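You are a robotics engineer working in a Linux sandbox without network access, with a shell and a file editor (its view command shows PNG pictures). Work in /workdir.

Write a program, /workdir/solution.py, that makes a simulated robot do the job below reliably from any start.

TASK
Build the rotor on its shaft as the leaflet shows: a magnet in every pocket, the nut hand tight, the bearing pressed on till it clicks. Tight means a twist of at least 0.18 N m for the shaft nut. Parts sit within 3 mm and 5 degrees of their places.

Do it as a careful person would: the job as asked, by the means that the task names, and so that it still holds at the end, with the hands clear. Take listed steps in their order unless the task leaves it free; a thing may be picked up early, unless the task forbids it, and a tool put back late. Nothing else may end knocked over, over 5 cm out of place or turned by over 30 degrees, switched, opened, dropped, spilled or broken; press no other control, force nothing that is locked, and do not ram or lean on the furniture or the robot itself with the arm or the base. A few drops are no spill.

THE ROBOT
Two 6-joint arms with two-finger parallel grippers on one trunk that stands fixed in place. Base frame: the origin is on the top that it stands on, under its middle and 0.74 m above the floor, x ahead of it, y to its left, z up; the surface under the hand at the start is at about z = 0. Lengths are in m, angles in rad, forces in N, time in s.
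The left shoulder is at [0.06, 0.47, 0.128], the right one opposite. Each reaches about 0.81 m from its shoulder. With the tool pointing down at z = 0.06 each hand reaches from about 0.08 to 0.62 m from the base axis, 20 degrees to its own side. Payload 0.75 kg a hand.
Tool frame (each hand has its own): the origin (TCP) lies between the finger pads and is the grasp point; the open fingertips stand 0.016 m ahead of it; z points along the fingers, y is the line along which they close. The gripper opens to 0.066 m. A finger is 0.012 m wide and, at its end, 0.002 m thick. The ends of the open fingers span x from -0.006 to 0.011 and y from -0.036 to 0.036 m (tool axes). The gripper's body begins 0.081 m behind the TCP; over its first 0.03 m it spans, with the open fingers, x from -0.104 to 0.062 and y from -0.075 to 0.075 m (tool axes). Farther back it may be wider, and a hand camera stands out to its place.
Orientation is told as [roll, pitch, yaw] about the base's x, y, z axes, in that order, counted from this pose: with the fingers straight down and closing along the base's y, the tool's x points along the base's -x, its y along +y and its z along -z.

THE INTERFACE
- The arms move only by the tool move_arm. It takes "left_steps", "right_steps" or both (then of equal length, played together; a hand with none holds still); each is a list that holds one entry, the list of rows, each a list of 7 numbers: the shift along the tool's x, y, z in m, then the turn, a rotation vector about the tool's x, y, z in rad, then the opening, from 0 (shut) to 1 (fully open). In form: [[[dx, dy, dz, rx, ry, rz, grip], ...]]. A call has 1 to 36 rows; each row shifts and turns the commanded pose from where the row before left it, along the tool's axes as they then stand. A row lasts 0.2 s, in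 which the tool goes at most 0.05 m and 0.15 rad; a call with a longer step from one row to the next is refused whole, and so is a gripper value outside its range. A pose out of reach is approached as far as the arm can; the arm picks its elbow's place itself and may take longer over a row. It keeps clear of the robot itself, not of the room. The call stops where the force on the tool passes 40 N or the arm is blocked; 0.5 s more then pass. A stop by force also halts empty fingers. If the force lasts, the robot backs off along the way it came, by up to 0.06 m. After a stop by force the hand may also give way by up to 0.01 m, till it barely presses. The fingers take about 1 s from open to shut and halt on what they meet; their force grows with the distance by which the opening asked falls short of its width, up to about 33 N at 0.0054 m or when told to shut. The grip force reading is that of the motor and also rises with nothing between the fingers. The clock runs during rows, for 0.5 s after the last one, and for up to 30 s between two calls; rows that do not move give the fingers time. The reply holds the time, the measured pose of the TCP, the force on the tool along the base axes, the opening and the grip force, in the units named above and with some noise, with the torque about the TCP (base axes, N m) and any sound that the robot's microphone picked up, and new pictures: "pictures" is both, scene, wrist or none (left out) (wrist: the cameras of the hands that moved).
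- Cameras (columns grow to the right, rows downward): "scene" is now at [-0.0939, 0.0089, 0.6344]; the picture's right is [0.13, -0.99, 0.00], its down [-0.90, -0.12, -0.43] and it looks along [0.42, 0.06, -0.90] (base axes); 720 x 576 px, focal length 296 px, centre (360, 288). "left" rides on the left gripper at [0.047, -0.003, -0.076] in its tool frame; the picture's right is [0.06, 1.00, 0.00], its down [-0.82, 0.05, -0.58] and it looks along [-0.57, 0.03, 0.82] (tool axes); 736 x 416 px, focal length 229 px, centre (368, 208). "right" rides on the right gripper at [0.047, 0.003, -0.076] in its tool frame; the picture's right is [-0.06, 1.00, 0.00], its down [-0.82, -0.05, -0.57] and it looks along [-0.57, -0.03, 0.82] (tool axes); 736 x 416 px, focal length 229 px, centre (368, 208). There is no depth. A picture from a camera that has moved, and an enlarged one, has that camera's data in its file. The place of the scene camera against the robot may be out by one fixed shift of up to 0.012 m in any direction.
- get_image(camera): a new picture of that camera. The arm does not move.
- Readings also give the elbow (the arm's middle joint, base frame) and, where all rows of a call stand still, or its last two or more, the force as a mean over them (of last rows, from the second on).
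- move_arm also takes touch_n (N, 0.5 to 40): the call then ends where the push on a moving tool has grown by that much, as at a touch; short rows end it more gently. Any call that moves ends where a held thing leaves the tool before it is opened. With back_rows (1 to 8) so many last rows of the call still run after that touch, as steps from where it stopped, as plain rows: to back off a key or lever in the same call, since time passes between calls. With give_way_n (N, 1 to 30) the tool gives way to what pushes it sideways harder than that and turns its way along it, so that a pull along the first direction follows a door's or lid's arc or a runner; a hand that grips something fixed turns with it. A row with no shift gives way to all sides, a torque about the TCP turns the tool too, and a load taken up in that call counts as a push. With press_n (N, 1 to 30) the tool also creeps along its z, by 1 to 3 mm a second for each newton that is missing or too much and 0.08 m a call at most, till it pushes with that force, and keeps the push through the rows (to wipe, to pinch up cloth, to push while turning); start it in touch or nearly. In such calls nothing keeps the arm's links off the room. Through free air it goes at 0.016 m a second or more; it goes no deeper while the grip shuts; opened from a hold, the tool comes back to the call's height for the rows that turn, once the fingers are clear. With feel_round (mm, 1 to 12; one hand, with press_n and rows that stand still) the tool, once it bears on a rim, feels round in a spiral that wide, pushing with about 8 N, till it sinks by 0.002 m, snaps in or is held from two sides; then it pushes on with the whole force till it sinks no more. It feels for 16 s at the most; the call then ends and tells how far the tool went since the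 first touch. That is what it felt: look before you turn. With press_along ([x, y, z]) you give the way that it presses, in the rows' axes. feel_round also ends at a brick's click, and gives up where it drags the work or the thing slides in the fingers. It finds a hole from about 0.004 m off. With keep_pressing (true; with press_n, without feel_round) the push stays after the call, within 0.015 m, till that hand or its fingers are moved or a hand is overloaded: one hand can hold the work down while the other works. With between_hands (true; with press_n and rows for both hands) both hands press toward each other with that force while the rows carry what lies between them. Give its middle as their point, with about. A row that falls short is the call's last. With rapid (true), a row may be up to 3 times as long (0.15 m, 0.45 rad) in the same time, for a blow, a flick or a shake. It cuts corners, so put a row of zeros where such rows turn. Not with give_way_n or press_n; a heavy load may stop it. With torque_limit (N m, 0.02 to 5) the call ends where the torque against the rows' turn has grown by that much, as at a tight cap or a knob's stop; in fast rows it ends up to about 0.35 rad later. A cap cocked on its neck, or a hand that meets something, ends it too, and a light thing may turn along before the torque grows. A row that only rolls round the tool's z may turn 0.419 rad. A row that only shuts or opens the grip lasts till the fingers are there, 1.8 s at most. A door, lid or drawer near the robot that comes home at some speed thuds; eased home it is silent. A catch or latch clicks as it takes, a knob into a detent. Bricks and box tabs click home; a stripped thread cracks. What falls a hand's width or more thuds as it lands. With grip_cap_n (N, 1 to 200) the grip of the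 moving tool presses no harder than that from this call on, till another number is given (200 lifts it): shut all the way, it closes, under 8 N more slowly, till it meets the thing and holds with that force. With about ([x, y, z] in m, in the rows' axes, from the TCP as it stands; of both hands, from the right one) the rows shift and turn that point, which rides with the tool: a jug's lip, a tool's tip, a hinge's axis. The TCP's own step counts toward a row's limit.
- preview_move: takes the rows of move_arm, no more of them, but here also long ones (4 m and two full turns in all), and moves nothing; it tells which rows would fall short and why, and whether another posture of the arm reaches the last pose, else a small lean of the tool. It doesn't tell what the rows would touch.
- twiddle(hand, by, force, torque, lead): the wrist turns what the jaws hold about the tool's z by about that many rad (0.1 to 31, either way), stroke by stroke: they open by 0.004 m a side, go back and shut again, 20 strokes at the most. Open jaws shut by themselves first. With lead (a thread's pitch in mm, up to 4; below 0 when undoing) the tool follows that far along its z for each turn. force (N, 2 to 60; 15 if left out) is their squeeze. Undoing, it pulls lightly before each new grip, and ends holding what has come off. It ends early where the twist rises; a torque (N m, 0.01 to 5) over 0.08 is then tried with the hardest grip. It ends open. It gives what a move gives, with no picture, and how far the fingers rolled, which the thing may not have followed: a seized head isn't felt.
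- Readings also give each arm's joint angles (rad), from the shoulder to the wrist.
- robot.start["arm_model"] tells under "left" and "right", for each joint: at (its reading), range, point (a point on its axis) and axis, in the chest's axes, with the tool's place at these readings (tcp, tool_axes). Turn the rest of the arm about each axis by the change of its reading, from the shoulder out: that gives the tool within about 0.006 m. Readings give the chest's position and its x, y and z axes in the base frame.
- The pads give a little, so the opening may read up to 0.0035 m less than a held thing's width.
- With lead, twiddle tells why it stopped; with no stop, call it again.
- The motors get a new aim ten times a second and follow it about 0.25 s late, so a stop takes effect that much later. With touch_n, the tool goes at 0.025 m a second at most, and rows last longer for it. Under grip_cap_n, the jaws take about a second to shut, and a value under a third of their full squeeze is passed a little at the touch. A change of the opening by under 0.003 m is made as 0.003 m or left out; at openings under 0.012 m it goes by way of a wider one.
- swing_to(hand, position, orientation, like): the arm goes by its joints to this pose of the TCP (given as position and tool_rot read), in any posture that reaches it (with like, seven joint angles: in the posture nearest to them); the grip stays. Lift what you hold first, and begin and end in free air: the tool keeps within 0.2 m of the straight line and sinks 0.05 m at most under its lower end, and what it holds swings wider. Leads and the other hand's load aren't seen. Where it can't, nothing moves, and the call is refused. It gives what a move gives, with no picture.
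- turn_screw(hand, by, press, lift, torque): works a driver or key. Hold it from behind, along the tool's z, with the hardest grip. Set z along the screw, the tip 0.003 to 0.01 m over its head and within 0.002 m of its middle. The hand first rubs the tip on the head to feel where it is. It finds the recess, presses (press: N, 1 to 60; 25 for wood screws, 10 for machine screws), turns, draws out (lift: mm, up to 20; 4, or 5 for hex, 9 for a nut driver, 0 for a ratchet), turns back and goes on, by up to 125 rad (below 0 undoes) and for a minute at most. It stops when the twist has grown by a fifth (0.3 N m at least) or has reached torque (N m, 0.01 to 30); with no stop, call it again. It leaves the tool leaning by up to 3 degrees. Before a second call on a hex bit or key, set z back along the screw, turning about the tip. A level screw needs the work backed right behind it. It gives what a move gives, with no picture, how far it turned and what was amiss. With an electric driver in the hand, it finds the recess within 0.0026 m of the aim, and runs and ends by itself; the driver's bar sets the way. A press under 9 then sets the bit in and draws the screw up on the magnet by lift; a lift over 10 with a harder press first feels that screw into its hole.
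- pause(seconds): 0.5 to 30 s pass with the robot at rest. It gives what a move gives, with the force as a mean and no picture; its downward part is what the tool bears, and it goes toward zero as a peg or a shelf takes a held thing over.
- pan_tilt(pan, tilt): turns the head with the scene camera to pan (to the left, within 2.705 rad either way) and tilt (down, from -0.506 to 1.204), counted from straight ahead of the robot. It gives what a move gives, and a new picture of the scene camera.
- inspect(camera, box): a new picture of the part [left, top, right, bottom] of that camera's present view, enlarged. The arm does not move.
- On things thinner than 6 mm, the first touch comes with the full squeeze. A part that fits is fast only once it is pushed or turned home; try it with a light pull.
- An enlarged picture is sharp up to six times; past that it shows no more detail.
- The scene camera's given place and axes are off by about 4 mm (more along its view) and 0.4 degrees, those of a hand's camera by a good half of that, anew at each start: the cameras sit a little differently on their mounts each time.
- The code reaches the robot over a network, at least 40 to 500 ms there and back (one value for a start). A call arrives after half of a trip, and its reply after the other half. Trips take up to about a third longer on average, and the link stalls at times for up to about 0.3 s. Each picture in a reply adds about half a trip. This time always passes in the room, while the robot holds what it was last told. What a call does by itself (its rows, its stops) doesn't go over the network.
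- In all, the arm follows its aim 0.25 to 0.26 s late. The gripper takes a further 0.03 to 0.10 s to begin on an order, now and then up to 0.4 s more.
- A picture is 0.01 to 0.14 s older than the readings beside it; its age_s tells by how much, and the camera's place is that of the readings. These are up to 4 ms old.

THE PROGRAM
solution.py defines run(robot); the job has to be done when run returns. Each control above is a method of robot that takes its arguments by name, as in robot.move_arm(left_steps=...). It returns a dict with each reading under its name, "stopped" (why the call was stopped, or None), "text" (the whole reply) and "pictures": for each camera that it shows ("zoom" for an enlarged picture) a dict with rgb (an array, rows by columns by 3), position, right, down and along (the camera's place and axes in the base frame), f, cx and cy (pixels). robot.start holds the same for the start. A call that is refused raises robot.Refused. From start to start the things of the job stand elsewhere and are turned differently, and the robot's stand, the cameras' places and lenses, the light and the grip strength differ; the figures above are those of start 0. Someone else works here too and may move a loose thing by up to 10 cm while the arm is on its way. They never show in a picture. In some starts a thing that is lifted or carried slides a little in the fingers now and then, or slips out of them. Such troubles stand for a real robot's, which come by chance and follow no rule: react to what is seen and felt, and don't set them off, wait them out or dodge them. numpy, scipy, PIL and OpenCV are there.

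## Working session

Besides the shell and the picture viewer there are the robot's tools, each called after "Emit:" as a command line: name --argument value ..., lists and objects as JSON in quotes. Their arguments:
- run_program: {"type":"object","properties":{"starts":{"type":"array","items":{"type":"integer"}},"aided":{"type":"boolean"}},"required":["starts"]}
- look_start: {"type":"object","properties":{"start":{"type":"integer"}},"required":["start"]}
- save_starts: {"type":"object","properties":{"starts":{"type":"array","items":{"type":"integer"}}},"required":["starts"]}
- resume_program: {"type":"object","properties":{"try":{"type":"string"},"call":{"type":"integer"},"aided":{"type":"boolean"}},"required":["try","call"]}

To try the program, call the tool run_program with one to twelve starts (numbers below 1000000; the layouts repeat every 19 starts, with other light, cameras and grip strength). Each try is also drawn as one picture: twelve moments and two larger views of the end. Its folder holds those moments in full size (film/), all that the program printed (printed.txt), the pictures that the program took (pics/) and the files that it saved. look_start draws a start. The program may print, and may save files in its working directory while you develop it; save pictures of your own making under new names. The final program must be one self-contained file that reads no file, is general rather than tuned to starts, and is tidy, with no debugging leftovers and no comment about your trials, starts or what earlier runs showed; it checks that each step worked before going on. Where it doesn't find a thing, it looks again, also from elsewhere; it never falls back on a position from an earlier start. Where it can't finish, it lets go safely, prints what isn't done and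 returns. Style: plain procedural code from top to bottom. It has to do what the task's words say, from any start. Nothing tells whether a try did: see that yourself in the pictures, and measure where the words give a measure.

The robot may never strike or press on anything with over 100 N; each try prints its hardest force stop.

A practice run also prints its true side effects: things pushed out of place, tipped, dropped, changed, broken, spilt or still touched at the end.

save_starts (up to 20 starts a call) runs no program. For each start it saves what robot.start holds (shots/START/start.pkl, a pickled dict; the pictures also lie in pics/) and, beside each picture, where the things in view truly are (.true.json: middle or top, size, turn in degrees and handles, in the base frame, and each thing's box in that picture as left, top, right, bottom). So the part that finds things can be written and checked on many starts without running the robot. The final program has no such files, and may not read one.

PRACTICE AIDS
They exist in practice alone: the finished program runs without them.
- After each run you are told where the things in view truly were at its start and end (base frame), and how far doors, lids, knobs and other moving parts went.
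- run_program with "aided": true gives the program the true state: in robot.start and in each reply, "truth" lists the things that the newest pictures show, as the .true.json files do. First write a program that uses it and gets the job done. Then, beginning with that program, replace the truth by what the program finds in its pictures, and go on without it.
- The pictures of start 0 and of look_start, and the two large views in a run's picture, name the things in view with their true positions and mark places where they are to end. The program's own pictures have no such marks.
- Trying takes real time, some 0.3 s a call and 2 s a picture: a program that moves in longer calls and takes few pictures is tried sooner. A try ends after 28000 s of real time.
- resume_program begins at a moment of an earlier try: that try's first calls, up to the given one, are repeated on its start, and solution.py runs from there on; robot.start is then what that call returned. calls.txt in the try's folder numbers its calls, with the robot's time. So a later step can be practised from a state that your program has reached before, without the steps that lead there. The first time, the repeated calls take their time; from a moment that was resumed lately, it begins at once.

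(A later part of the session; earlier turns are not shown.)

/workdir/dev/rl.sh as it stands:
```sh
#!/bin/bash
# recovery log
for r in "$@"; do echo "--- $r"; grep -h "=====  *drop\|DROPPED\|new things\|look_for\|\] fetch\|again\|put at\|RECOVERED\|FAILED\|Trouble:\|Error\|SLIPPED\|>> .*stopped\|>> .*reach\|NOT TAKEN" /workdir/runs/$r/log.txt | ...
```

```bash
cd /workdir; cat dev/p7_handle.py dev/p8_mount.py
```

```text
# ---------------------------------------------------------------- taking and putting down


def see_keyway(view, part, T):
    """The part's pose, turned so that its x points to its keyway."""
    options, scores = turned(T, np.arange(0, 360, part.period or 3)), []
    for P in options:
        offset, contrast, _, _ = measure(view, P, KEYWAYS[part.name], 0.8 * MM)
        scores.append(np.sum(np.sqrt(contrast) * np.exp(-(offset / (0.5 * MM)) ** 2)))
    log('keyway', np.sort(scores)[::-1][:8] / len(part.detail))  #D
    return fit(view, options[np.argmax(scores)], np.vstack([part.outline, part.detail]), (1, 1, 1, 0.3, 0.3, 5), (0.8, 0.6, 0.5, 0.4))


def see_lying(arm, part, P, half):
    """The pose of the part that lies upright, if the hand's camera finds it within half of P."""
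    view = hand_view(arm, P[:3, 3] + part.height / 2 * UP, max(part.radius, part.height / 2) + half)
    share, T = locate(view, part, [P[:3, 3]], half, max(0.001, part.radius / 25))[0]
    log('lying', part.name, '%.2f' % share, xyh(T), truth_of(part, T))  #D
    if share < 0.6:
        return None
    if part.name in KEYWAYS:
        return see_keyway(view, part, T)
    return min(turned(T, np.arange(0, 360, part.period or 10)), key=lambda Q: abs(wrap(heading(Q) - heading(P))))


def holds(arm, part):
    return abs(arm.gap + 0.0008 - part.width) < 0.003


def see_held(arm, part, held, just_taken=False):
    """The part's pose in the tool's frame. Just taken, it is at the height at which it lay; later it may have slid."""
    if not holds(arm, part):
        raise Slipped
    view = hand_view(arm, apply(arm.tool @ held, (0, 0, part.height / 2)), max(part.radius, part.height / 2) + 0.008)
    view.camera, view.hidden[:] = arm.mount, 0
    edges = part.outline if just_taken else np.vstack([part.outline, part.detail])
    if just_taken:
        doubt, changes = (2, 0.5, 0.5, 0.4, 0.4, 3), [(x, 0) for x in (0, 0.7, -0.7, 1.5, -1.5)]
    else:
        doubt, changes = (0.4, 0.5, 1.5, 0.5, 0.5, 1.5), [(0, z) for z in (0, 1.5, 3, 4.5, 6, 8, 10, -1.5, -3)]
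    results = []
    for x, z in changes:
        T = fit(view, shifted(held, (x * MM, 0, z * MM)), edges, doubt, (1, 0.6, 0.5, 0.4))
        results.append((closeness(view, T, edges) - 0.02 * abs(x) - 0.01 * abs(z), T))
    share, T = max(results, key=lambda entry: entry[0])
    log('held', part.name, '%.2f %.2f' % (share, support(view, T, edges)[0]), (difference(T, held) / U).round(1), 'in hand', T[:3, 3] / MM, 'at', xyh(arm.tool @ T), truth_of(part, arm.tool @ T))  #D
    return T if share > 0.3 else held


def use(job, arm):
    job.last = arm
    for other in job.arms:
        if other is not arm:
            park(other)


def forget(job, part, P):
    job.lying[part.name] = [Q for Q in job.lying[part.name] if Q is not P]


def let_go(arm, gap):
    """Opens to the gap and takes the hand up."""
    relax(arm)
    set_opening(arm, gap)
    move(arm, within_reach(arm, at_height(arm.tool, max(0.15, arm.tool[2, 3]))), 0.01)


def take(job, arm, part, P, seat):
    """Picks up the upright part that was seen at P. Gives its pose in the tool's frame, or None."""
    arm.opening, hover = open_for(part), max(0.075, P[2, 3] + part.height + 0.035)
    travel(arm, at_height(grasp_pose(part, P, best_turn(job, arm, part, P, seat)[0]), hover))
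    forget(job, part, P)
    P = see_lying(arm, part, P, 0.008 if part is A_MAGNET else 0.02)
    if P is None:
        return None
    turn = best_turn(job, arm, part, P, seat)[0]
    above = shifted(grasp_pose(part, P, turn), (part.height - part.tips + 0.005) * UP)
    if abs(roll(arm, above) - arm.joints[5]) > 25 * DEG:
        travel(arm, at_height(above, hover))
    else:
        move(arm, at_height(above, hover), rest=0, learn=False)
    move(arm, above, 0.01)
    settle(arm, above, (1, 2, 1), 4)
    P = see_lying(arm, part, P, 0.005)
    if P is None:
        return None
    grasp = grasp_pose(part, P, turn)
    if not glide(arm, grasp, 0.8):
        return None
    state(arm, 'settled', grasp)  #D
    set_opening(arm, 0)
    state(arm, 'shut', grasp)  #D
    if not holds(arm, part):
        return None
    held = inv(arm.tool) @ P
    held[1, 3] = 0
    held = see_held(arm, part, held, just_taken=True)
    move(arm, shifted(grasp, 0.025 * UP), 0.006, rest=1)
    return held


def put_down(arm, part, held, T, gap):
    """Lowers the tool to the pose and on till the part bears on the table, and lets go. Gives the part's pose."""
    travel(arm, shifted(T, 0.03 * UP))
    touch_down(arm, T, -UP, 0.012)
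    if arm.gap < 0.002:
        raise Slipped
    P = arm.tool @ held
    let_go(arm, gap)
    return shifted(P, -apply(P, part.solid)[:, 2].min() * UP)


def levelled(part, P):
    """The pose in which the part stands exactly upright where it is at P."""
    middle = apply(P, part.height / 2 * UP)
    return pose(middle - part.height / 2 * UP, rz(np.arctan2(P[1, 0], P[0, 0])))


def relay(job, arm, part, held):
    """Puts the upright part down where either hand can take it."""
    def suits(P):
        return min(rooms(job, other, part, P, 0.025).max() for other in job.arms) > 2 * ENOUGH

    T = plan_put(job, arm, part, held, np.eye(3), open_for(part), suits)
    job.lying[part.name].append(levelled(part, put_down(arm, part, held, T, open_for(part))))


# ---------------------------------------------------------------- mounting


def wiggle(arm, T, radius, twist):
    """Presses toward the pose while circling round it and twisting to and fro."""
    path = []
    for s in np.linspace(0, 1, 24):
        a, r = 6 * np.pi * s, radius * min(1, 0.25 + s, 8 * (1 - s))
        path.append(joints_for(arm, nudged(T, np.array([r * np.cos(a), r * np.sin(a), 0, 0, 0, twist * np.sin(5 * np.pi * s)]))))
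    drive(arm, path, learn=False)


def lower(arm, held, seat, step, wiggles):
    """Takes the held part down to the seat, wiggling it where it catches. Gives how far above the seat it stays."""
    tries, height = 0, (arm.tool @ held)[2, 3]
    while height > seat[2, 3] + 0.0012:
        goal = max(seat[2, 3] - 0.003, height - step)
        move(arm, at_height(seat, goal) @ inv(held), 0.003, learn=False, rest=3)
        state(arm, 'lower %.1f' % (goal / MM), at_height(seat, goal) @ inv(held))  #D
        before, height = height, (arm.tool @ held)[2, 3]
        if height > seat[2, 3] + 0.0012 and before - height < 0.4 * (before - goal):
            if tries == wiggles or height < seat[2, 3] + 0.0025:
                break
            tries += 1
            wiggle(arm, at_height(seat, height - 0.005) @ inv(held), (0.8 + 0.6 * tries) * MM, (0.5 + tries) * DEG)
            state(arm, 'wiggled', at_height(seat, height - 0.005) @ inv(held))  #D
            height = (arm.tool @ held)[2, 3]
    log('reached', '%.1f' % (height / MM))  #D
    return height - seat[2, 3]


def turn_seat(job, arm, part, held, seat):
    """Of the seat's equal turns, the one that leaves the hand the most room."""
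    solids = obstacles(job, seat)
    options = [seat] if part.name in KEYWAYS else turned(seat, grasp_turns(part) / DEG)

    def worth(S):
        tool = S @ inv(held)
        camera_outside = (S[:3, 3] - job.stand[:3, 3])[:2] @ tool[:2, 0] > 0.01
        return merit(room(arm, tool, open_for(part), solids)) + 0.02 * camera_outside

    return max(options, key=worth)


def slide_on(job, arm, part, held, seat):
    """Brings the part over the shaft's tip, takes it down as far as it goes, and lets go."""
    travel(arm, at_height(seat, SHAFT_TIP + 0.018) @ inv(held))
    held = see_held(arm, part, held)
    glide(arm, at_height(seat, SHAFT_TIP + 0.004) @ inv(held), 1)
    glide(arm, at_height(seat, 0.112 if part is A_BEARING else 0.101) @ inv(held), 0.6)
    state(arm, 'over', at_height(seat, 0.101) @ inv(held))  #D
    lower(arm, held, seat, 0.006, 4)
    let_go(arm, open_for(part))


def see_stack(job, arm, held=None):
    """The hand's view of the mounted stack, and the stack's pose in it."""
    stack = at_height(job.stand, STACK_FOOT)
    view = hand_view(arm, stack[:3, 3] + 0.025 * UP, 0.035)
    if held is not None:
        hide(view, apply(arm.tool @ held, A_MAGNET.solid), 5)
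    hide(view, apply(job.stand, cylinder(8.3, 81, 122)), 3)
    T = fit(view, stack, STACK, (1.5, 1.5, 0.5, 0.2, 0.2, 3), (2, 1.5, 1, 0.6, 0.5, 0.4))
    log('stack', '%.2f' % support(view, T, STACK)[0], xyh(T), truth_of(A_STACK, T))  #D
    return view, T if support(view, T, STACK)[0] > 0.6 else stack


def drop_in(job, arm, part, held, seat):
    """Sets the magnet into its pocket and lets go. Where it misses the pocket, it tries a little to the side."""
    in_stack = inv(at_height(job.stand, STACK_FOOT)) @ seat
    travel(arm, at_height(seat, STACK_TOP + 0.02) @ inv(held))
    for x, y in [(0, 0), (0, 0), (0.8, 0), (-0.8, 0), (0, 0.6), (0, -0.6), (1.6, 0), (-1.6, 0), (2.4, 0), (-2.4, 0)]:
        held = see_held(arm, part, held)
        pocket = see_stack(job, arm, held)[1] @ in_stack @ pose((x * MM, y * MM, 0))
        glide(arm, at_height(pocket, STACK_TOP + 0.002) @ inv(held), 0.5)
        state(arm, 'over', at_height(pocket, STACK_TOP + 0.002) @ inv(held))  #D
        if lower(arm, held, at_height(pocket, STACK_TOP - 0.01), 0.005, 1) < 0.005:
            let_go(arm, open_for(part))
            return
        move(arm, at_height(seat, STACK_TOP + 0.02) @ inv(held), 0.005)
    relay(job, arm, part, held)


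def see_on_shaft(job, arm, part, low, high):
    """The part's pose, if it is on the shaft between these heights."""
    view = hand_view(arm, job.stand[:3, 3] + (low + high + part.height) / 2 * UP, part.radius + 0.008 + (high - low) / 4)
    edges = np.vstack([part.outline, part.detail]) if part is A_NUT else part.outline
    poses = turned(job.stand, np.arange(0, part.period or 1, 4))
    fits = []
    for z in np.arange(low, high, 0.008):
        T = best_places(view, poses, thinned(edges, 110), grid(0.001, 0.001, z + np.arange(-2, 8) * MM), 0.0006)[0]
        fits.append(fit(view, T, edges, (0.5, 0.5, 2, 0.5, 0.5, 5), (1.2, 0.8, 0.5, 0.4)))
    T = max(fits, key=lambda T: closeness(view, T, edges))
    hide(view, apply(job.stand, cylinder(8.3 if T[2, 3] < 0.085 else 6.3, (T[2, 3] + part.height) / MM, 122)), 3)
    log('on shaft', part.name, '%.2f %.2f' % (closeness(view, T, edges), support(view, T, edges)[0]), xyh(T), truth_of(part, T))  #D
    return T if support(view, T, edges)[0] > 0.6 else None


def pocket_is_filled(job, arm, seat):
    """A magnet's end is as light as the stack's top, an empty pocket is dark."""
    view, stack = see_stack(job, arm)
    pocket = stack @ inv(at_height(job.stand, STACK_FOOT)) @ seat
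    inside, around = (np.median(sample(view.image, project(view, apply(pocket, cuboid(xs, np.arange(-6, 7), [32])))[None]))
                      for xs in ((-1.5, 0, 1.5), (-4.2, 4)))
    log('pocket', '%.0f %.0f' % (inside, around), ['%.2f' % closeness(view, shifted(pocket, z * MM * UP), MAGNET_HEAD[:52]) for z in (0, 1, 2, 4, 8, 16)])  #D
    return inside > 0.85 * around


def is_seated(job, arm, part, seat):
    """Looks from above whether the part is in its place."""
    if part is A_MAGNET:
        return pocket_is_filled(job, arm, seat)
    P = see_on_shaft(job, arm, part, seat[2, 3] - 0.002, 0.112)
    return P is not None and P[2, 3] < seat[2, 3] + 0.004


# ---------------------------------------------------------------- tightening the nut and pressing the bearing

TIGHT = 0.32  # N m, leaving the joint's friction and a margin over the 0.18 that is asked


def twist(arm):
    return arm.reply[arm.name + "_ft_torque"][2]


def rolled(arm, T, angle):
    """The pose, turned about its own z so that the last joint reads this angle."""
    return T @ pose(axes=rz(angle - joints_for(arm, T)[5]))


def roll_range(job, arm):
    """The widest range of the last joint in which the hand has room to turn on the nut."""
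    solids, start = obstacles(job, at_height(job.stand, NUT_SEAT)), over_shaft(job, NUT_SEAT)
    angles = np.arange(-165, 166, 5) * DEG
    free = [min(room(arm, T, open_for(A_NUT), solids), spare_reach(arm, at_height(T, 0.14))) > ENOUGH
            for T in (rolled(arm, start, angle) for angle in angles)]
    ends = np.flatnonzero(np.diff(np.r_[False, free, False])).reshape(-1, 2)
    first, last = ends[np.diff(ends).argmax()] if len(ends) else (0, 1)
    return angles[first], angles[last - 1]


def over_shaft(job, z):
    """The tool's pose with its fingertips at this height on the shaft's axis."""
    return hand_pose(job.stand[:3, 3] + (z + TIPS) * UP, 0)


def grip_nut(job, arm, z, low):
    """Grips the nut, whose underside is near z, by its flats, with the last joint as near to low as may be.
    Gives the tool's pose for that grip, and the nut's height as this hand sees it."""
    nut = see_on_shaft(job, arm, A_NUT, z - 0.002, z + 0.002)
    flats = arm.joints[5]
    if nut is not None:
        z, flats = (z + nut[2, 3]) / 2, joints_for(arm, hand_pose(nut[:3, 3], heading(nut)))[5]
    grasp = rolled(arm, over_shaft(job, z + 0.0025), low + (flats - low) % (60 * DEG))
    move(arm, at_height(grasp, max(arm.tool[2, 3] - 0.001, grasp[2, 3])), learn=False)
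    if arm.tool[2, 3] > grasp[2, 3] + 0.003:
        glide(arm, grasp, 0)
    settle(arm, grasp, (1.5, 1.5, 2), 6)
    set_opening(arm, 0)
    state(arm, 'gripped', grasp)  #D
    return grasp, z


def tighten(arm, T, high):
    """Turns on in small steps as long as the nut resists. Tells whether it is tight."""
    goal = arm.joints[5]
    for step in range(30):
        goal += 0.03
        if goal > high + 0.1 or not holds(arm, A_NUT) or step > 3 and twist(arm) < 0.09:
            return False
        drive(arm, [joints_for(arm, rolled(arm, T, goal))], rest=3, learn=False)
        log('tighten', 'j6 %.1f' % (arm.joints[5] / DEG), twist(arm), arm.gap)  #D
        if twist(arm) > TIGHT or twist(arm) > 0.8 * TIGHT and arm.gap > A_NUT.width - 0.0003:
            return True
    return False


def turn_nut(arm, grasp, high, press, stride):
    """One stroke on the gripped nut, pressing so far (m) beyond the thread's lead. Tells whether the nut is tight."""
    first = arm.joints[5]
    while arm.joints[5] < high - 0.15 and holds(arm, A_NUT):
        start = arm.joints[5]
        path = [joints_for(arm, rolled(arm, shifted(grasp, -(press + PITCH * (a - first) / (2 * np.pi)) * UP), a))
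                for a in np.arange(start, high, stride)[1:34]]
        free = drive(arm, path, learn=False, torque_limit=0.16) and twist(arm) < 0.12
        state(arm, 'turned %.0f twist %.2f' % ((arm.joints[5] - start) / DEG, twist(arm)), true_pose(arm, path[-1]))  #D
        if not free and tighten(arm, shifted(grasp, -PITCH * (arm.joints[5] - first) / (2 * np.pi) * UP), high):
            return True
        if arm.joints[5] < start + 0.02:
            break
    return False


def screw_down(job):
    """Runs the nut down stroke by stroke and tightens it."""
    arm = max(job.arms, key=lambda arm: np.ptp(roll_range(job, arm)) + 50 * min(spare_reach(arm, over_shaft(job, 0.1)), 0.06) + (arm is job.last))
    low, high = roll_range(job, arm)
    log('screw', arm.name, [np.array(roll_range(job, a)) / DEG for a in job.arms])  #D
    use(job, arm)
    arm.opening, z, left = open_for(A_NUT), THREAD_START, THREAD_START - NUT_SEAT
    if norm(arm.tool[:2, 3] - job.stand[:2, 3]) > 0.02:
        travel(arm, rolled(arm, over_shaft(job, 0.135), low))
    for stroke in range(int(80 / max(high - low - 30 * DEG, 0.5))):
        grasp, z = grip_nut(job, arm, z, low)
        first = arm.joints[5]
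        tight = turn_nut(arm, grasp, high, 0.002 * (stroke == 0), 0.14 if left > 0.002 else 0.06)
        lead = PITCH * (arm.joints[5] - first) / (2 * np.pi)
        z, left = z - lead, left - lead
        log('stroke', stroke, 'z %.1f left %.1f' % (z / MM, left / MM))  #D
        relax(arm)
        set_opening(arm, open_for(A_NUT))
        if tight:
            let_go(arm, open_for(A_NUT))
            if z > NUT_SEAT + 0.004:
                raise Trouble("the nut binds before it is down")
            return
    raise Trouble("the nut does not get tight")


def press_home(job):
    """Presses on the bearing's inner ring with the fingertips, harder and harder, till it clicks."""
    on_top = over_shaft(job, BEARING_CATCH + A_BEARING.height)
    solids = obstacles(job, at_height(job.stand, BEARING_SEAT))
    options = [(arm, T @ pose((-0.0035, 0, 0))) for arm in job.arms for T in turned(on_top, range(0, 360, 20))]
    arm, T = max(options, key=lambda pair: merit(room(*pair, 0.044, solids)) + 0.01 * (pair[0] is job.last) - 0.002 * abs(roll(*pair) - pair[0].joints[5]))
    use(job, arm)
    for _ in range(3):
        travel(arm, shifted(T, 0.02 * UP))
        set_opening(arm, 0.0145)
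        settle(arm, shifted(T, 0.02 * UP), (1, 2, 1), 4)
        glide(arm, shifted(T, 0.002 * UP), 0.6)
        clicked = False
        for force in range(6, 35, 4):
            pressed = push(arm, T, force)
            state(arm, 'push %d' % force, T)  #D
            clicked = "snap" in arm.reply["text"] or "click" in arm.reply["text"]
            if clicked or not pressed:
                break
        let_go(arm, 0.0145)
        set_opening(arm, open_for(A_BEARING))
        P = see_on_shaft(job, arm, A_BEARING, BEARING_SEAT - 0.002, 0.112)
        if clicked or P is not None and P[2, 3] < (BEARING_SEAT + BEARING_CATCH) / 2 - 0.0003:
            return
    raise Trouble("the bearing does not click")
```

```bash
cd /workdir; cat dev/p9_a_astray.py dev/p9_z_run.py dev/debug.py tmp/drop.py
```

```text
# ---------------------------------------------------------------- parts that have been moved or dropped


def survey(job, pan=0.0, tilt=1.15):
    """Looks at the table from the head, with the arms out of the way."""
    for arm in job.arms:
        park(arm)
    job.robot.pan_tilt(pan=pan, tilt=tilt)
    return scene_view(job.robot)


def new_things(job):
    """The places where the head's view differs from its first one, other than by what the work explains."""
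    for solid in job.homes + loose_solids(job) + [apply(job.stand, cylinder(28, 40, 112))]:
        hide(job.view, solid, 7)
    points = grid(0.5, 0.002) + (0.2, 0, 0.006)
    side = int(np.sqrt(len(points)))
    first, now = (sample(view.image, project(view, points).reshape(side, side, 2)) for view in (job.first_view, job.view))
    change = cv2.blur(norm(now - first * np.median(now / (first + 1e-6), (0, 1))).astype(np.float32), (3, 3)).ravel()
    new = (change > 14) & in_sight(job.view, project(job.view, points))
    count, labels = cv2.connectedComponents(cv2.dilate(new.reshape(side, side).astype(np.uint8), np.ones((5, 5))))
    blobs = [points[new & (labels.ravel() == k)] for k in range(1, count)]
    return [blob.mean(0) * (1, 1, 0) for blob in blobs if len(blob) > 8]


def viewpoints(job, centre, height):
    """The hand that is best placed to look at the centre, and two poses for it that look from different sides."""
    solids, options = obstacles(job), []
    for arm, yaw in product(job.arms, np.arange(0, 360, 30) * DEG):
        T = hand_pose(centre + rz(yaw) @ (-0.035, 0, height), yaw)
        past_rotor = np.linspace(centre + 0.005 * UP, apply(T, arm.mount[:3, 3]), 30)[5:]
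        blocked = min(clearance(solids, past_rotor) - 0.015, 0) * (centre[2] < COLLAR - 0.005)
        options.append((merit(room(arm, T, FULL_GAP, solids)) + 0.3 * blocked + 0.002 * (arm is job.last), arm, yaw, T))
    pairs = [(min(a[0], b[0]) + 0.3 * a[0], a[1], a[3], b[3]) for a, b in permutations(options, 2)
             if a[1] is b[1] and 50 * DEG < abs(wrap(a[2] - b[2])) < 130 * DEG]
    return max(pairs, key=lambda pair: pair[0])[1:]


def resting(part, centre, leaning, spin):
    """Poses that differ by a turn about the vertical, with the part's middle over the centre and its lowest point as high."""
    turns = [0] if leaning == 0 and part.name not in ("magnet", "nut") else range(0, 360, 10)
    poses = [pose(axes=rz(a * DEG) @ rot((0, leaning * DEG, 0)) @ rz(spin * DEG)) @ pose(-part.height / 2 * UP) for a in turns]
    return [shifted(T, centre - apply(T, part.solid)[:, 2].min() * UP) for T in poses]


def guesses(view, part, centre, half, heights):
    """The likeliest pose of the part for each way in which it may lean."""
    edges, pixel = ANY_WAY[part.name], 0.0015 if half < 0.05 else 0.002
    spins = {"magnet": range(0, 180, 30 if half < 0.05 else 90), "nut": (0, 30)}.get(part.name, (0,))
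    found = []
    for leaning, spin in [(0, 0), *product(range(15, 91, 15) if half < 0.05 else (90,), spins)]:
        T = best_places(view, resting(part, centre, leaning, spin), thinned(edges, 110), grid(half, pixel, heights), pixel)[0]
        T = fit(view, T, edges, (4, 4, 6, 10, 10, 10), (3, 2, 1.5, 1, 0.7, 0.5))
        found.append((certainty(view, T, edges) * coloured_like(view, part, T), T))
    return sorted(found, key=lambda entry: -entry[0])[:4]


def look_for(job, part, centre, half, heights=(0, 0.013)):
    """The part's pose, however it lies, if a hand's camera finds it from two sides within half of the centre."""
    arm, *poses = viewpoints(job, centre, 0.06 + max(heights) + max(half, part.height))
    use(job, arm)
    arm.opening, edges = FULL_GAP, ANY_WAY[part.name]
    views, found = [], []
    for T in poses:
        travel(arm, within_reach(arm, T))
        command(arm, [])
        views.append(hand_view(arm, centre + (np.mean(heights) + 0.01) * UP, half + part.radius + 0.012))
        for solid in loose_solids(job):
            hide(views[-1], solid, 3)
        found += guesses(views[-1], part, centre, half, heights)
        log('guesses', part.name, centre / MM, half, ['%.2f %s' % (s, xyh(P)) for s, P in found[-4:-2]])  #D
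        if max(share for share, _ in found) < 0.25:
            return None
    results = []
    for _, P in found:
        P = fit(views, P, edges, (4, 4, 6, 8, 8, 8), (4, 3, 2, 1.5, 1, 0.7))
        shares = [certainty(view, fit(view, P, edges, np.ones(6), (1.5, 1, 0.6, 0.5)), edges) * coloured_like(view, part, P) for view in views]
        results.append((sum(shares) + min(shares), P))
    share, P = max(results, key=lambda entry: entry[0])
    log('look_for', part.name, '%.2f' % (share / 3), xyh(P), (apply(P, part.height / 2 * UP) / MM).round(), truth_of(part, P))  #D
    if share / 3 < 0.42:
        return None
    return P if P[2, 2] >= 0 else P @ pose(part.height * UP, rot((np.pi, 0, 0)))


def places_to_look(job, part, near, seat):
    """Where the part may be, the likeliest places first: centre, half width and heights of each."""
    def by_distance(places):
        return sorted((place * (1, 1, 0) for place in places if min(norm(place - arm.points[0]) for arm in job.arms) < 0.66),
                      key=lambda place: norm(place - near))

    if part is A_MAGNET:
        on_stand = job.stand[:3, 3] + STACK_TOP * UP, 0.025, (-0.016, 0)
    else:
        on_stand = seat[:3, 3], 0.009, np.arange(0, SHAFT_TIP - seat[2, 3], 0.012)
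    if near[2] > COLLAR and norm(near[:2] - seat[:2, 3]) < 0.05:
        yield on_stand
    elif near[2] < 0.05:
        yield near * (1, 1, 0), 0.025
    job.view = survey(job)
    alike = [P[:3, 3] for _, P in locate(job.view, part, CELLS, CELL / 2, 0.002)] if part is not A_MAGNET else []
    homes = [home.mean(0) for home in job.homes]
    log('new things', np.round(np.array(by_distance(new_things(job))) / MM).tolist(), 'near', near / MM)  #D
    for place in by_distance(new_things(job))[:6] + by_distance([near]) + by_distance(alike) + by_distance(homes)[:4]:
        yield place, 0.025
    yield on_stand
    for cell in by_distance(CELLS):
        yield cell, CELL / 2


def fetch(job, part, P):
    """Grips the part as it lies and puts it on a bare place, upright if it can. Gives its pose then."""
    plan = plan_fetch(job, part, P)
    arm, T, edges, middle = plan.arm, plan.tool, ANY_WAY[part.name], part.height / 2 * UP
    log('fetch', arm.name, '%.3f' % plan.worth, xyh(T), '%.1f' % (plan.gap / MM), plan.sets_up, xyh(pose(axes=plan.turn @ P[:3, :3])))  #D
    if plan.worth < -0.015:
        raise Trouble("the %s lies where no hand can grip it" % part.name)
    use(job, arm)
    arm.opening = plan.gap
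    travel(arm, shifted(T, -0.055 * T[:3, 2]))
    for back, doubt in ((0.055, 0.012), (0.025, 0.004)):
        move(arm, shifted(T, -back * T[:3, 2]), 0.01)
        settle(arm, shifted(T, -back * T[:3, 2]), (1.5, 2, 1), 3)
        view = hand_view(arm, apply(P, middle), max(part.radius, part.height / 2) + doubt)
        seen = best_places(view, [P], thinned(edges, 110), grid(doubt, 0.001, (-0.002, 0, 0.002)), 0.001)[0]
        seen = fit(view, seen, edges, (3, 3, 1, 1.5, 1.5, 3), (1.5, 1, 0.6, 0.5))
        log('again', '%.2f' % certainty(view, seen, edges), (difference(seen, P) / U).round(1), truth_of(part, seen))  #D
        if certainty(view, seen, edges) > 0.35:
            shift = apply(seen, middle) - apply(P, middle)
            T, P = shifted(T, shift), shifted(P, shift)
    touch_down(arm, T, T[:3, 2], 0.005)
    set_opening(arm, 0)
    state(arm, 'shut', T)  #D
    if arm.gap < 0.002:
        raise Slipped
    held = inv(arm.tool) @ P
    held[1, 3] -= apply(held, middle)[1]
    move(arm, shifted(arm.tool, 0.025 * UP), 0.006, rest=1)
    T = plan_put(job, arm, part, held, plan.turn @ P[:3, :3], plan.gap, lambda Q: plan_fetch(job, part, Q).sets_up)
    log('put at', xyh(T), xyh(T @ held))  #D
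    return put_down(arm, part, held, T, plan.gap)


def recover(job, part, near, seat):
    """Finds the part that was last near there, and sees to it that it stands upright and free on the table."""
    for _ in range(6):
        looks = (look_for(job, part, *place) for place in places_to_look(job, part, near, seat))
        P = next((P for P in looks if P is not None), None)
        if P is None:
            raise Trouble("the %s is nowhere to be seen" % part.name)
        upright = levelled(part, P)
        elsewhere = norm(upright[:3, 3] - near) > 0.025
        cramped = max(rooms(job, arm, part, upright, 0.025).max() for arm in job.arms) < ENOUGH
        if lean(P) > 3 * DEG or P[2, 3] > 0.007 or cramped or not elsewhere:
            try:
                P = fetch(job, part, P)
            except Slipped:
                log('SLIPPED in fetch', xyh(job.last.tool))  #D
                near = job.last.tool[:3, 3]
                let_go(job.last, FULL_GAP if job.last.tool[2, 3] > 0.1 else open_for(part))
                continue
        if abs(P[2, 2]) > 0.9:
            job.lying[part.name].append(levelled(part, P))
            return
        near = apply(P, part.height / 2 * UP)
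    raise Trouble("the %s cannot be stood up" % part.name)


# ---------------------------------------------------------------- the job


def prepare(job):
    job.first_view = job.view = view = survey(job)
    job.sheets = hide_sheets(view)
    stand = find_in_scene(view, A_STAND)[0]
    stand = pose((*stand[:2, 3], 0), rz(heading(stand)))
    job.tray = find_in_scene(view, A_TRAY)[0]
    job.tray = pose((*job.tray[:2, 3], 0), rz(heading(job.tray)))
    job.lying = {"disc": find_in_scene(view, A_DISC, 2, PEG)}
    job.lying.update({part.name: find_in_scene(view, part) for part in (A_STACK, A_BEARING, A_NUT)})
    job.lying["magnet"] = [job.tray @ T for T in TRAY_SLOTS]
    job.pegs = [P[:3, 3] * (1, 1, 0) for P in job.lying["disc"]]
    job.homes = loose_solids(job)
    views = []
    for arm in job.arms[::-1]:
        use(job, arm)
        views += calibrate(arm, stand)
    job.stand = face_key(stand, views)


def bring(job, part, place):
    """Takes a part of this kind to its place on the stand."""
    seat = job.stand @ place
    astray = None
    for _ in range(12):
        if astray is not None or not job.lying[part.name]:
            recover(job, part, job.stand[:3, 3] if astray is None else astray, seat)
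        arm, P, at_once = choose(job, part, seat)
        use(job, arm)
        try:
            held = take(job, arm, part, P, seat)
            if held is None:
                let_go(arm, open_for(part))
                astray = P[:3, 3]
            elif not at_once:
                relay(job, arm, part, held)
                astray = None
            else:
                (drop_in if part is A_MAGNET else slide_on)(job, arm, part, held, turn_seat(job, arm, part, held, seat))
                if is_seated(job, arm, part, seat):
                    return
                astray = arm.tool[:3, 3]
        except Slipped:
            log('SLIPPED', xyh(arm.tool))  #D
            astray = arm.tool[:3, 3]
            let_go(arm, open_for(part))
            if norm(astray[:2] - seat[:2, 3]) < 0.02 and is_seated(job, arm, part, seat):
                return
    raise Trouble("the %s does not get to its place" % part.name)


STEPS = [("first disc", bring, A_DISC, pose(COLLAR * UP)),
         ("stack", bring, A_STACK, pose(STACK_FOOT * UP)),
         *(("magnet %d" % (k + 1), bring, A_MAGNET, pose(STACK_FOOT * UP) @ pocket) for k, pocket in enumerate(POCKETS)),
         ("second disc", bring, A_DISC, pose(STACK_TOP * UP)),
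         ("nut", bring, A_NUT, pose(THREAD_START * UP)),
         ("tightening the nut", screw_down),
         ("bearing", bring, A_BEARING, pose(BEARING_CATCH * UP)),
         ("pressing the bearing", press_home)]


def build(job):
    while job.steps:
        _, action, *details = job.steps[0]
        log('=====', job.steps[0][0], 'checkpoint', DBG.n); checkpoint(job)  #D
        action(job, *details)
        job.steps.pop(0)
    for arm in job.arms:
        park(arm)


def run(robot):
    job = SimpleNamespace(robot=robot, arms=[make_arm(robot, name) for name in ("left", "right")], steps=list(STEPS))
    try:
        prepare(job)
        build(job)
    except Slipped:  #D
        log('SLIPPED', job.steps[0][0], [xyh(a.tool) for a in job.arms]); robot.pause(seconds=2); print('slipped', job.steps[0][0]); survey(job); log('truth', DBG.truth)  #D
    except Trouble as trouble:
        print("Not done:", ", ".join(step[0] for step in job.steps), "-", trouble)

# ================================================================ DEBUG
import pickle, time, functools, os
from PIL import Image
np.set_printoptions(precision=2, suppress=True, linewidth=220)
U = np.repeat([MM, DEG], 3)
DBG = SimpleNamespace(log=open('log.txt', 'w'), n=0, robot=None, views=[], t=0.0, p=0)
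def log(*a):
    print('[%3d %5.0fs]' % (DBG.n, DBG.t), *a, file=DBG.log); DBG.log.flush()
def xyh(T):
    return None if T is None else np.r_[T[:3, 3] / MM, heading(T) / DEG, lean(T) / DEG].round(1)
class Spy:
    def __init__(s, robot):
        s._r = robot; s.start = robot.start; s.Refused = robot.Refused
    def __getattr__(s, name):
        f = getattr(s._r, name)
        def g(**kw):
            DBG.n += 1
            r = f(**kw)
            if name in ('inspect', 'get_image', 'pan_tilt') or r.get('pictures'):
                META.setdefault('pics', {})[DBG.n] = DBG.p; DBG.p += len(r['pictures'])
            DBG.t = r.get('time_s', DBG.t); DBG.truth = r.get('truth', getattr(DBG, 'truth', None))
            extra = [l for l in r.get('text', '').split('\n') if not l.startswith(('time_s', 'left_', 'right_', 'chest', 'head', 'stops so far', 'truth', 'left joints', 'right joints'))]
            if name not in ('inspect', 'get_image') and (extra or r.get('stopped')): log('   >>', name, extra or r.get('stopped'))
            return r
        return g
def wrapped(name):
    def deco(w):
        f = globals()[name]
        globals()[name] = functools.wraps(f)(lambda *a, **k: w(f, *a, **k))
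    return deco
@wrapped('make_view')
def _(f, picture, camera):
    v = f(picture, camera); v.n = DBG.n; v.pic = {k: picture[k] for k in ('f', 'cx', 'cy')}; v.items = []; v.arm = None; v.truth = getattr(DBG, 'truth', None)
    DBG.views.append(v)
    if len(DBG.views) > 3: flush(DBG.views.pop(0))
    return v
@wrapped('hand_view')
def _(f, arm, *a, **k):
    v = f(arm, *a, **k); v.arm = dict(tool=arm.tool.copy(), gap=arm.gap, mount=arm.mount.copy(), name=arm.name); return v
@wrapped('support')
def _(f, view, T, edges):
    r = f(view, T, edges)
    if hasattr(view, 'items'): view.items.append((r, T, edges))
    return r
META = {}
def flush(v):
    best = {}
    for r, T, e in v.items:
        key = (len(e) // 30, tuple(np.round(T[:2, 3] / 0.03)))
        if key not in best or r[0] > best[key][0][0]: best[key] = (r, T, e)
    items = sorted(best.values(), key=lambda x: -x[0][0])[:12]
    META[v.n] = dict(truth=v.truth, camera=v.camera, pic=v.pic, arm=v.arm, items=[(r, T, e.astype(np.float32)) for r, T, e in items])
    if v.image.shape[1] > 1000: Image.fromarray(np.clip(v.image ** 2 / 255, 0, 255).astype(np.uint8)).save('scene_%03d.jpg' % v.n, quality=95)
@wrapped('find_in_scene')
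def _(f, view, part, *a, **k):
    t = time.process_time(); r = f(view, part, *a, **k); log('scene', part.name, [xyh(T) for T in r], '%.1fs' % (time.process_time() - t)); return r
@wrapped('locate')
def _(f, view, part, *a, **k):
    r = f(view, part, *a, **k); log('  locate', part.name, ['%.2f %s' % (s, xyh(T)[:4]) for s, T in r[:4]]); return r
@wrapped('solve_offsets')
def _(f, arm, stand, sights):
    before = difference(true_pose(arm, sights[-1][0]) @ sights[-1][1], stand) / U
    f(arm, stand, sights); log('calib', arm.name, 'miss', before, 'offsets', arm.offsets / DEG, arm.shift / MM)
@wrapped('face_key')
def _(f, stand, views):
    r = f(stand, views); log('stand', xyh(r)); return r
def state(arm, tag, T=None):
    r = arm.reply
    log('  ', tag, 'z %.1f' % (arm.tool[2, 3] / MM), '' if T is None else (difference(arm.tool, T) / U).round(1), 'F', r.get(arm.name + '_mean force', r.get(arm.name + '_wrist_force')), 'gap %.1f' % (arm.gap / MM))
@wrapped('drive')
def _(f, arm, path, rest=2, learn=True, **k):
    q0, a0, lag = arm.joints.copy(), inverse(arm, arm.aim), arm.lag.copy()
    r = f(arm, path, rest, learn, **k)
    META.setdefault('drives', []).append(dict(n=DBG.n, arm=arm.name, q0=q0, a0=a0, goal=path[-1], rows=len(path), aim=inverse(arm, arm.aim), q1=arm.joints.copy(), lag=lag, learn=learn, done=r, gap=arm.gap, J=forward(arm, arm.joints)[1], w=np.r_[arm.reply.get(arm.name + '_mean force', arm.reply[arm.name + '_wrist_force']), arm.reply[arm.name + '_ft_torque']]))
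    return r
RESUME = None
def checkpoint(job, extra=None):
    arms = [{k: v for k, v in vars(a).items() if k not in ('robot', 'reply')} for a in job.arms]
    rest = {k: v for k, v in vars(job).items() if k not in ('robot', 'arms', 'steps', 'last', 'view', 'first_view')}
    for v in (job.first_view, job.view):
        vf = os.path.abspath('view_%d.pkl' % v.n)
        if not os.path.exists(vf): pickle.dump(SimpleNamespace(**dict(vars(v), items=[], image=np.round(v.image).astype(np.uint8))), open(vf, 'wb'))
    extra = dict(view='view_%d.pkl' % job.view.n, first_view='view_%d.pkl' % job.first_view.n, last=getattr(getattr(job, 'last', None), 'name', None))
    pickle.dump(dict(arms=arms, rest=rest, left=len(job.steps), n=DBG.n, extra=extra), open('ck_%d.pkl' % DBG.n, 'wb'))
def truth_of(part, T):
    ts = [t for t in (getattr(DBG, 'truth', None) or []) if part.name in t['name']]
    if not ts: return ''
    c = apply(T, (0, 0, part.height / 2)); t = min(ts, key=lambda t: norm(np.array(t['centre']) - c))
    return 'TRUE %s %s' % (np.round(np.array(t['centre']) * 1000).astype(int), t['yaw']) + (' tilt %s' % t['tilt'] if t.get('tilt') else '')
@wrapped('run')
def _(f, robot):
    global prepare, make_arm
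    spy = Spy(robot)
    if RESUME:
        ck = pickle.load(open(RESUME, 'rb')); DBG.n = ck['n']
        def make_arm(robot, name):
            a = SimpleNamespace(robot=robot, **[a for a in ck['arms'] if a['name'] == name][0]); a.reply = robot.start; return a
        def prepare(job):
            vars(job).update(ck['rest']); job.steps = job.steps[-ck['left']:]
            for k in ('view', 'first_view'):
                v = pickle.load(open(os.path.dirname(RESUME) + '/' + ck['extra'][k], 'rb')); v.image = v.image.astype(np.float32); setattr(job, k, v)
            job.last = ([a for a in job.arms if a.name == ck['extra']['last']] + [None])[0]
    try:
        f(spy)
    finally:
        for v in DBG.views: flush(v)
        pickle.dump(META, open('meta.pkl', 'wb'))
import traceback
def build(job):
    rng = np.random.default_rng(int(abs(job.lying['stack'][0][0, 3]) * 1e6) + SEED)
    for name in ORDER:
        part = [p for p in LOOSE if p.name == name][0]
        seat = job.stand @ pose(COLLAR * UP)
        log('=====', 'drop', name, 'checkpoint', DBG.n); checkpoint(job)
        try:
            P = job.lying[name][-1 if name != 'magnet' else rng.integers(len(job.lying[name]))]
            arm = max(job.arms, key=lambda a: rooms(job, a, part, P, 0.025).max())
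            use(job, arm)
            try:
                held = take(job, arm, part, P, seat)
                if held is None:
                    log('NOT TAKEN'); let_go(arm, open_for(part)); near = P[:3, 3]
                else:
                    s = rng.uniform(-0.4, 0.85)
                    goal = arm.tool[:3, 3] + max(s, 0) * (seat[:3, 3] - arm.tool[:3, 3]) + np.r_[rng.normal(0, 0.012, 2), 0]
                    goal[2] = CRUISE if s > 0 else rng.uniform(0.08, CRUISE)
                    travel(arm, within_reach(arm, pose(goal, rot(np.r_[rng.normal(0, 0.06, 2), 0]) @ arm.tool[:3, :3])))
                    set_opening(arm, open_for(part)); raise Slipped
            except Slipped:
                near = arm.tool[:3, 3]; let_go(arm, open_for(part))
            log('DROPPED', near / MM); t0, n0 = DBG.t, DBG.n
            recover(job, part, near, seat)
            log('RECOVERED', xyh(job.lying[name][-1]), truth_of(part, job.lying[name][-1]), DBG.t - t0, DBG.n - n0); print(name, 'ok', DBG.n - n0, end='; ')
        except Exception as e:
            log('FAILED', traceback.format_exc()); print(name, 'FAILED', e, end='; '); break
```

```bash
cd /workdir; W=150 dev/rl.sh 027_start3 | head -70
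```

```text
--- 027_start3
[ 28 54s] ===== drop magnet checkpoint 28
[ 51 85s] DROPPED [ 157.94 -166.19 175.36]
[ 58 88s] new things [[156, -142, 0], [-115, 411, 0], [-68, 497, 0], [-101, 493, 0]] near [ 157.94 -166.19 175.36]
[ 67 109s] look_for magnet 0.74 [ 156.1 -162.2 8.4 -175.8 91. ] [ 155. -146. 8.] TRUE [ 150 -147 9] 33.0 tilt 90
[ 67 109s] fetch right 0.004 [ 151.4 -146.5 18.5 0. 180. ] 44.3 False [ 0. 0. 0. -175.9 89. ]
[ 73 126s] again 0.90 [-1.3 0.6 -3.3 0.9 -0.4 0.4] TRUE [ 150 -147 9] 33.0 tilt 90
[ 75 128s] again 0.87 [-0.5 -0.3 1.4 -0.2 -0.7 1. ] TRUE [ 150 -147 9] 33.0 tilt 90
[ 81 138s] put at [ 105.6 -98.4 23.5 -162.4 179.8] [ 90.8 -105. 8.5 -55.9 89. ]
[105 194s] look_for magnet 0.43 [113.6 -82.4 8.9 -81.6 83.8] [101. -92. 11.] TRUE [ 99 -96 9] -136.0 tilt 90
[105 194s] fetch right 0.022 [103. -94.7 20.9 0. 180. ] 45.7 False [ 0. 0. 0. -81.6 83.8]
[111 214s] again 0.13 [ 0.3 0.4 -1.9 -0.7 -0.7 -1. ] TRUE [ 99 -96 9] -136.0 tilt 90
[113 216s] again 0.14 [ 0.3 -0.3 -1.8 -0.6 -0.7 -1. ] TRUE [ 99 -96 9] -136.0 tilt 90
[121 229s] put at [ 82.2 -122.9 17.7 -23.4 179.9] [ 92.7 -110.5 8.6 -81.6 83.8]
[143 276s] look_for magnet 0.41 [ 94.6 -109.3 7.8 -73.1 91.9] [ 81. -118. 7.] TRUE [ 78 -123 9] 33.0 tilt 90
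[151 291s] new things [[82, -120, 0], [-115, 411, 0], [-94, 491, 0]] near [ 80.55 -118.6 10.17]
[160 312s] look_for magnet 0.47 [ 96.1 -109.1 10.9 -75.7 95.9] [ 83. -118. 9.] TRUE [ 78 -123 9] 33.0 tilt 90
[160 312s] fetch right 0.023 [ 84.6 -120.6 19.6 0. 180. ] 45.6 False [ 0. 0. 0. -38.9 84.1]
[165 331s] again 0.18 [-0.3 -1.7 -2.3 -0.3 -0.4 3.6] TRUE [ 78 -123 9] 33.0 tilt 90
[167 332s] again 0.16 [-0.7 -1.5 -0.4 -0.5 0.3 4. ] TRUE [ 78 -123 9] 33.0 tilt 90
[175 345s] put at [102.7 -74.5 18.2 165.2 179.8] [ 89.9 -64.7 8.8 -98.9 84.1]
[199 398s] look_for magnet 0.64 [ 117.3 -79.6 7.5 -116.4 90.2] [103. -72. 7.] TRUE [ 98 -75 9] -15.0 tilt 90
[199 398s] fetch left 0.016 [101.4 -75.6 17.7 0. 180. ] 44.1 False [ 0. 0. 0. -116.7 89.8]
[207 423s] again 0.80 [ 1.7 -0.8 -2.7 1.5 1.9 -0.8] TRUE [ 98 -75 9] -15.0 tilt 90
[209 425s] again 0.90 [ 0.1 -0.4 -0.2 0.8 -0.3 -0.1] TRUE [ 98 -75 9] -15.0 tilt 90
[216 436s] put at [ 83.9 98.6 20.1 17.9 179.7] [88.8 82.7 8.5 33.3 89.8]
[239 490s] look_for magnet 0.52 [ 89.1 82. 8.7 -146.7 88. ] [80. 95. 9.] TRUE [75 93 9] -26.0 tilt 90
[239 490s] fetch left 0.041 [ 75.3 103.2 14.9 123. 140. ] 17.1 True [ 0. 0. 0. -146.7 0. ]
[244 506s] again 0.43 [ 1.1 -0.4 -1.4 1.2 -0.1 0.3] TRUE [75 93 9] -26.0 tilt 90
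[248 510s] again 0.60 [ 2.9 -4.1 -0.5 0.8 -0.1 0.4] TRUE [75 93 9] -26.0 tilt 90
[256 523s] put at [ 77. 100.7 21.6 -56.9 132.3] [80. 96. 0. 33.3 0. ]
[270 559s] RECOVERED [80.4 94.6 0.1 33.1 0. ] TRUE [73 92 16] 123.0 tilt 180 474.79999999999995 219
[270 559s] ===== drop disc checkpoint 270
[282 576s] >> move_arm ['stopped in row 6 (left hand): the held thing left the tool; ']
[285 582s] DROPPED [174.08 144.1 55.2 ]
[293 587s] new things [[72, 85, 0], [-99, 410, 0], [-89, 487, 0]] near [174.08 144.1 55.2 ]
[304 612s] >> move_arm ['left hand out of reach, approached as far as the arm can: row 5 (row 5: joint 1 at its end (1 is at the shoulder); short by 0
[305 613s] >> move_arm ['left hand out of reach, approached as far as the arm can: row 2 (row 2: joint 1 at its end (1 is at the shoulder); short by 0
[317 636s] look_for disc 0.67 [ 172. 144.1 14.1 -160. 1. ] [172. 144. 17.] TRUE [166 142 17] -122.0
[317 636s] fetch left 0.056 [173.7 147.1 30.1 0. 180. ] 65.9 True [ 0. 0. 0. -160. 1.]
[322 647s] again 0.89 [ 0. 0.5 -0.7 -0.5 0.9 0.1] TRUE [166 142 17] -122.0
[325 650s] again 0.84 [ 0.5 0.7 -1.5 0.6 -0.4 -0.1] TRUE [166 142 17] -122.0
[333 663s] put at [102. 44.7 12.1 35.5 179.7] [104. 48. 0.5 20. 1. ]
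[343 688s] RECOVERED [104.4 48.3 0.4 19.8 0. ] TRUE [98 48 3] 58.0 105.30000000000007 58
[343 688s] ===== drop magnet checkpoint 343
[365 718s] DROPPED [189.76 -87.71 174.44]
[372 722s] new things [[118, -113, 0], [78, 81, 0], [155, 132, 0], [-93, 411, 0], [-90, 488, 0]] near [189.76 -87.71 174.44]
[381 742s] look_for magnet 0.70 [120.6 -98.8 1.3 -87.3 88.2] [ 121. -115. 2.] TRUE [ 116 -116 3] -178.0 tilt 90
[381 742s] fetch right 0.025 [ 120.9 -111.3 15.1 0. 180. ] 29.1 False [ 0. 0. 0. -87.3 88.2]
[386 754s] again 0.82 [-0.2 -0.1 -0. -0.6 0.3 0.1] TRUE [ 116 -116 3] -178.0 tilt 90
[388 756s] again 0.94 [-0.1 -0. -0.2 -2.9 0.1 0.1] TRUE [ 116 -116 3] -178.0 tilt 90
[395 767s] put at [ 82. -99.3 17.4 53.9 179.8] [ 88.3 -109.6 2.7 122.7 88.2]
[417 816s] look_for magnet 0.61 [ 72.7 -80.8 1.8 -59.9 88.5] [ 81. -94. 2.] TRUE [ 76 -96 3] 31.0 tilt 90
[417 816s] fetch right 0.042 [ 86.5 -103.3 16.7 121.5 133. ] 29.1 True [ 0. 0. 0. -60. 0.]
[423 833s] again 0.92 [ 0.8 -1.9 0.9 1.5 -0.4 -0.7] TRUE [ 76 -96 3] 31.0 tilt 90
[425 835s] again 0.91 [-0.1 0.4 0.1 1.6 -0.4 -0.7] TRUE [ 76 -96 3] 31.0 tilt 90
[433 848s] put at [ 88. -85. 24.7 -57.5 138.9] [ 80. -72. 0. 120. 0.]
[446 881s] RECOVERED [ 79.8 -69.2 0.1 119.8 0. ] TRUE [ 75 -69 16] -149.0 163.10000000000002 81
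[446 881s] ===== drop stack checkpoint 446
[470 916s] DROPPED [276.67 151.93 175.81]
[477 920s] new things [[292, 131, 0], [276, 210, 0], [154, 131, 0], [78, 82, 0], [77, -56, 0]] near [276.67 151.93 175.81]
[486 939s] look_for stack 0.91 [290.4 150.2 0.8 -0. 0.9] [290. 150. 17.] TRUE [285 148 16] -36.0
[486 939s] RECOVERED [290.3 150. 0.8 -0. 0. ] TRUE [285 148 16] -36.0 22.700000000000045 16
[486 939s] ===== drop nut checkpoint 486
[505 970s] DROPPED [ 357.69 -231.34 179.35]
[512 974s] new things [[353, -228, 0], [76, -56, 0], [292, 114, 0], [154, 132, 0], [78, 80, 0], [276, 209, 0], [-114, 406, 0], [-88, 489, 0]] near [ 3
[521 994s] look_for nut 0.85 [ 357.8 -230.7 -0.7 -102.1 1.3] [ 358. -231. 4.] TRUE [ 353 -232 5] -162.0
[521 994s] RECOVERED [ 357.7 -230.7 -0.7 -102.1 0. ] TRUE [ 353 -232 5] -162.0 24.200000000000045 16
[521 994s] ===== drop bearing checkpoint 521
[544 1029s] DROPPED [285.08 31.25 178.61]
```

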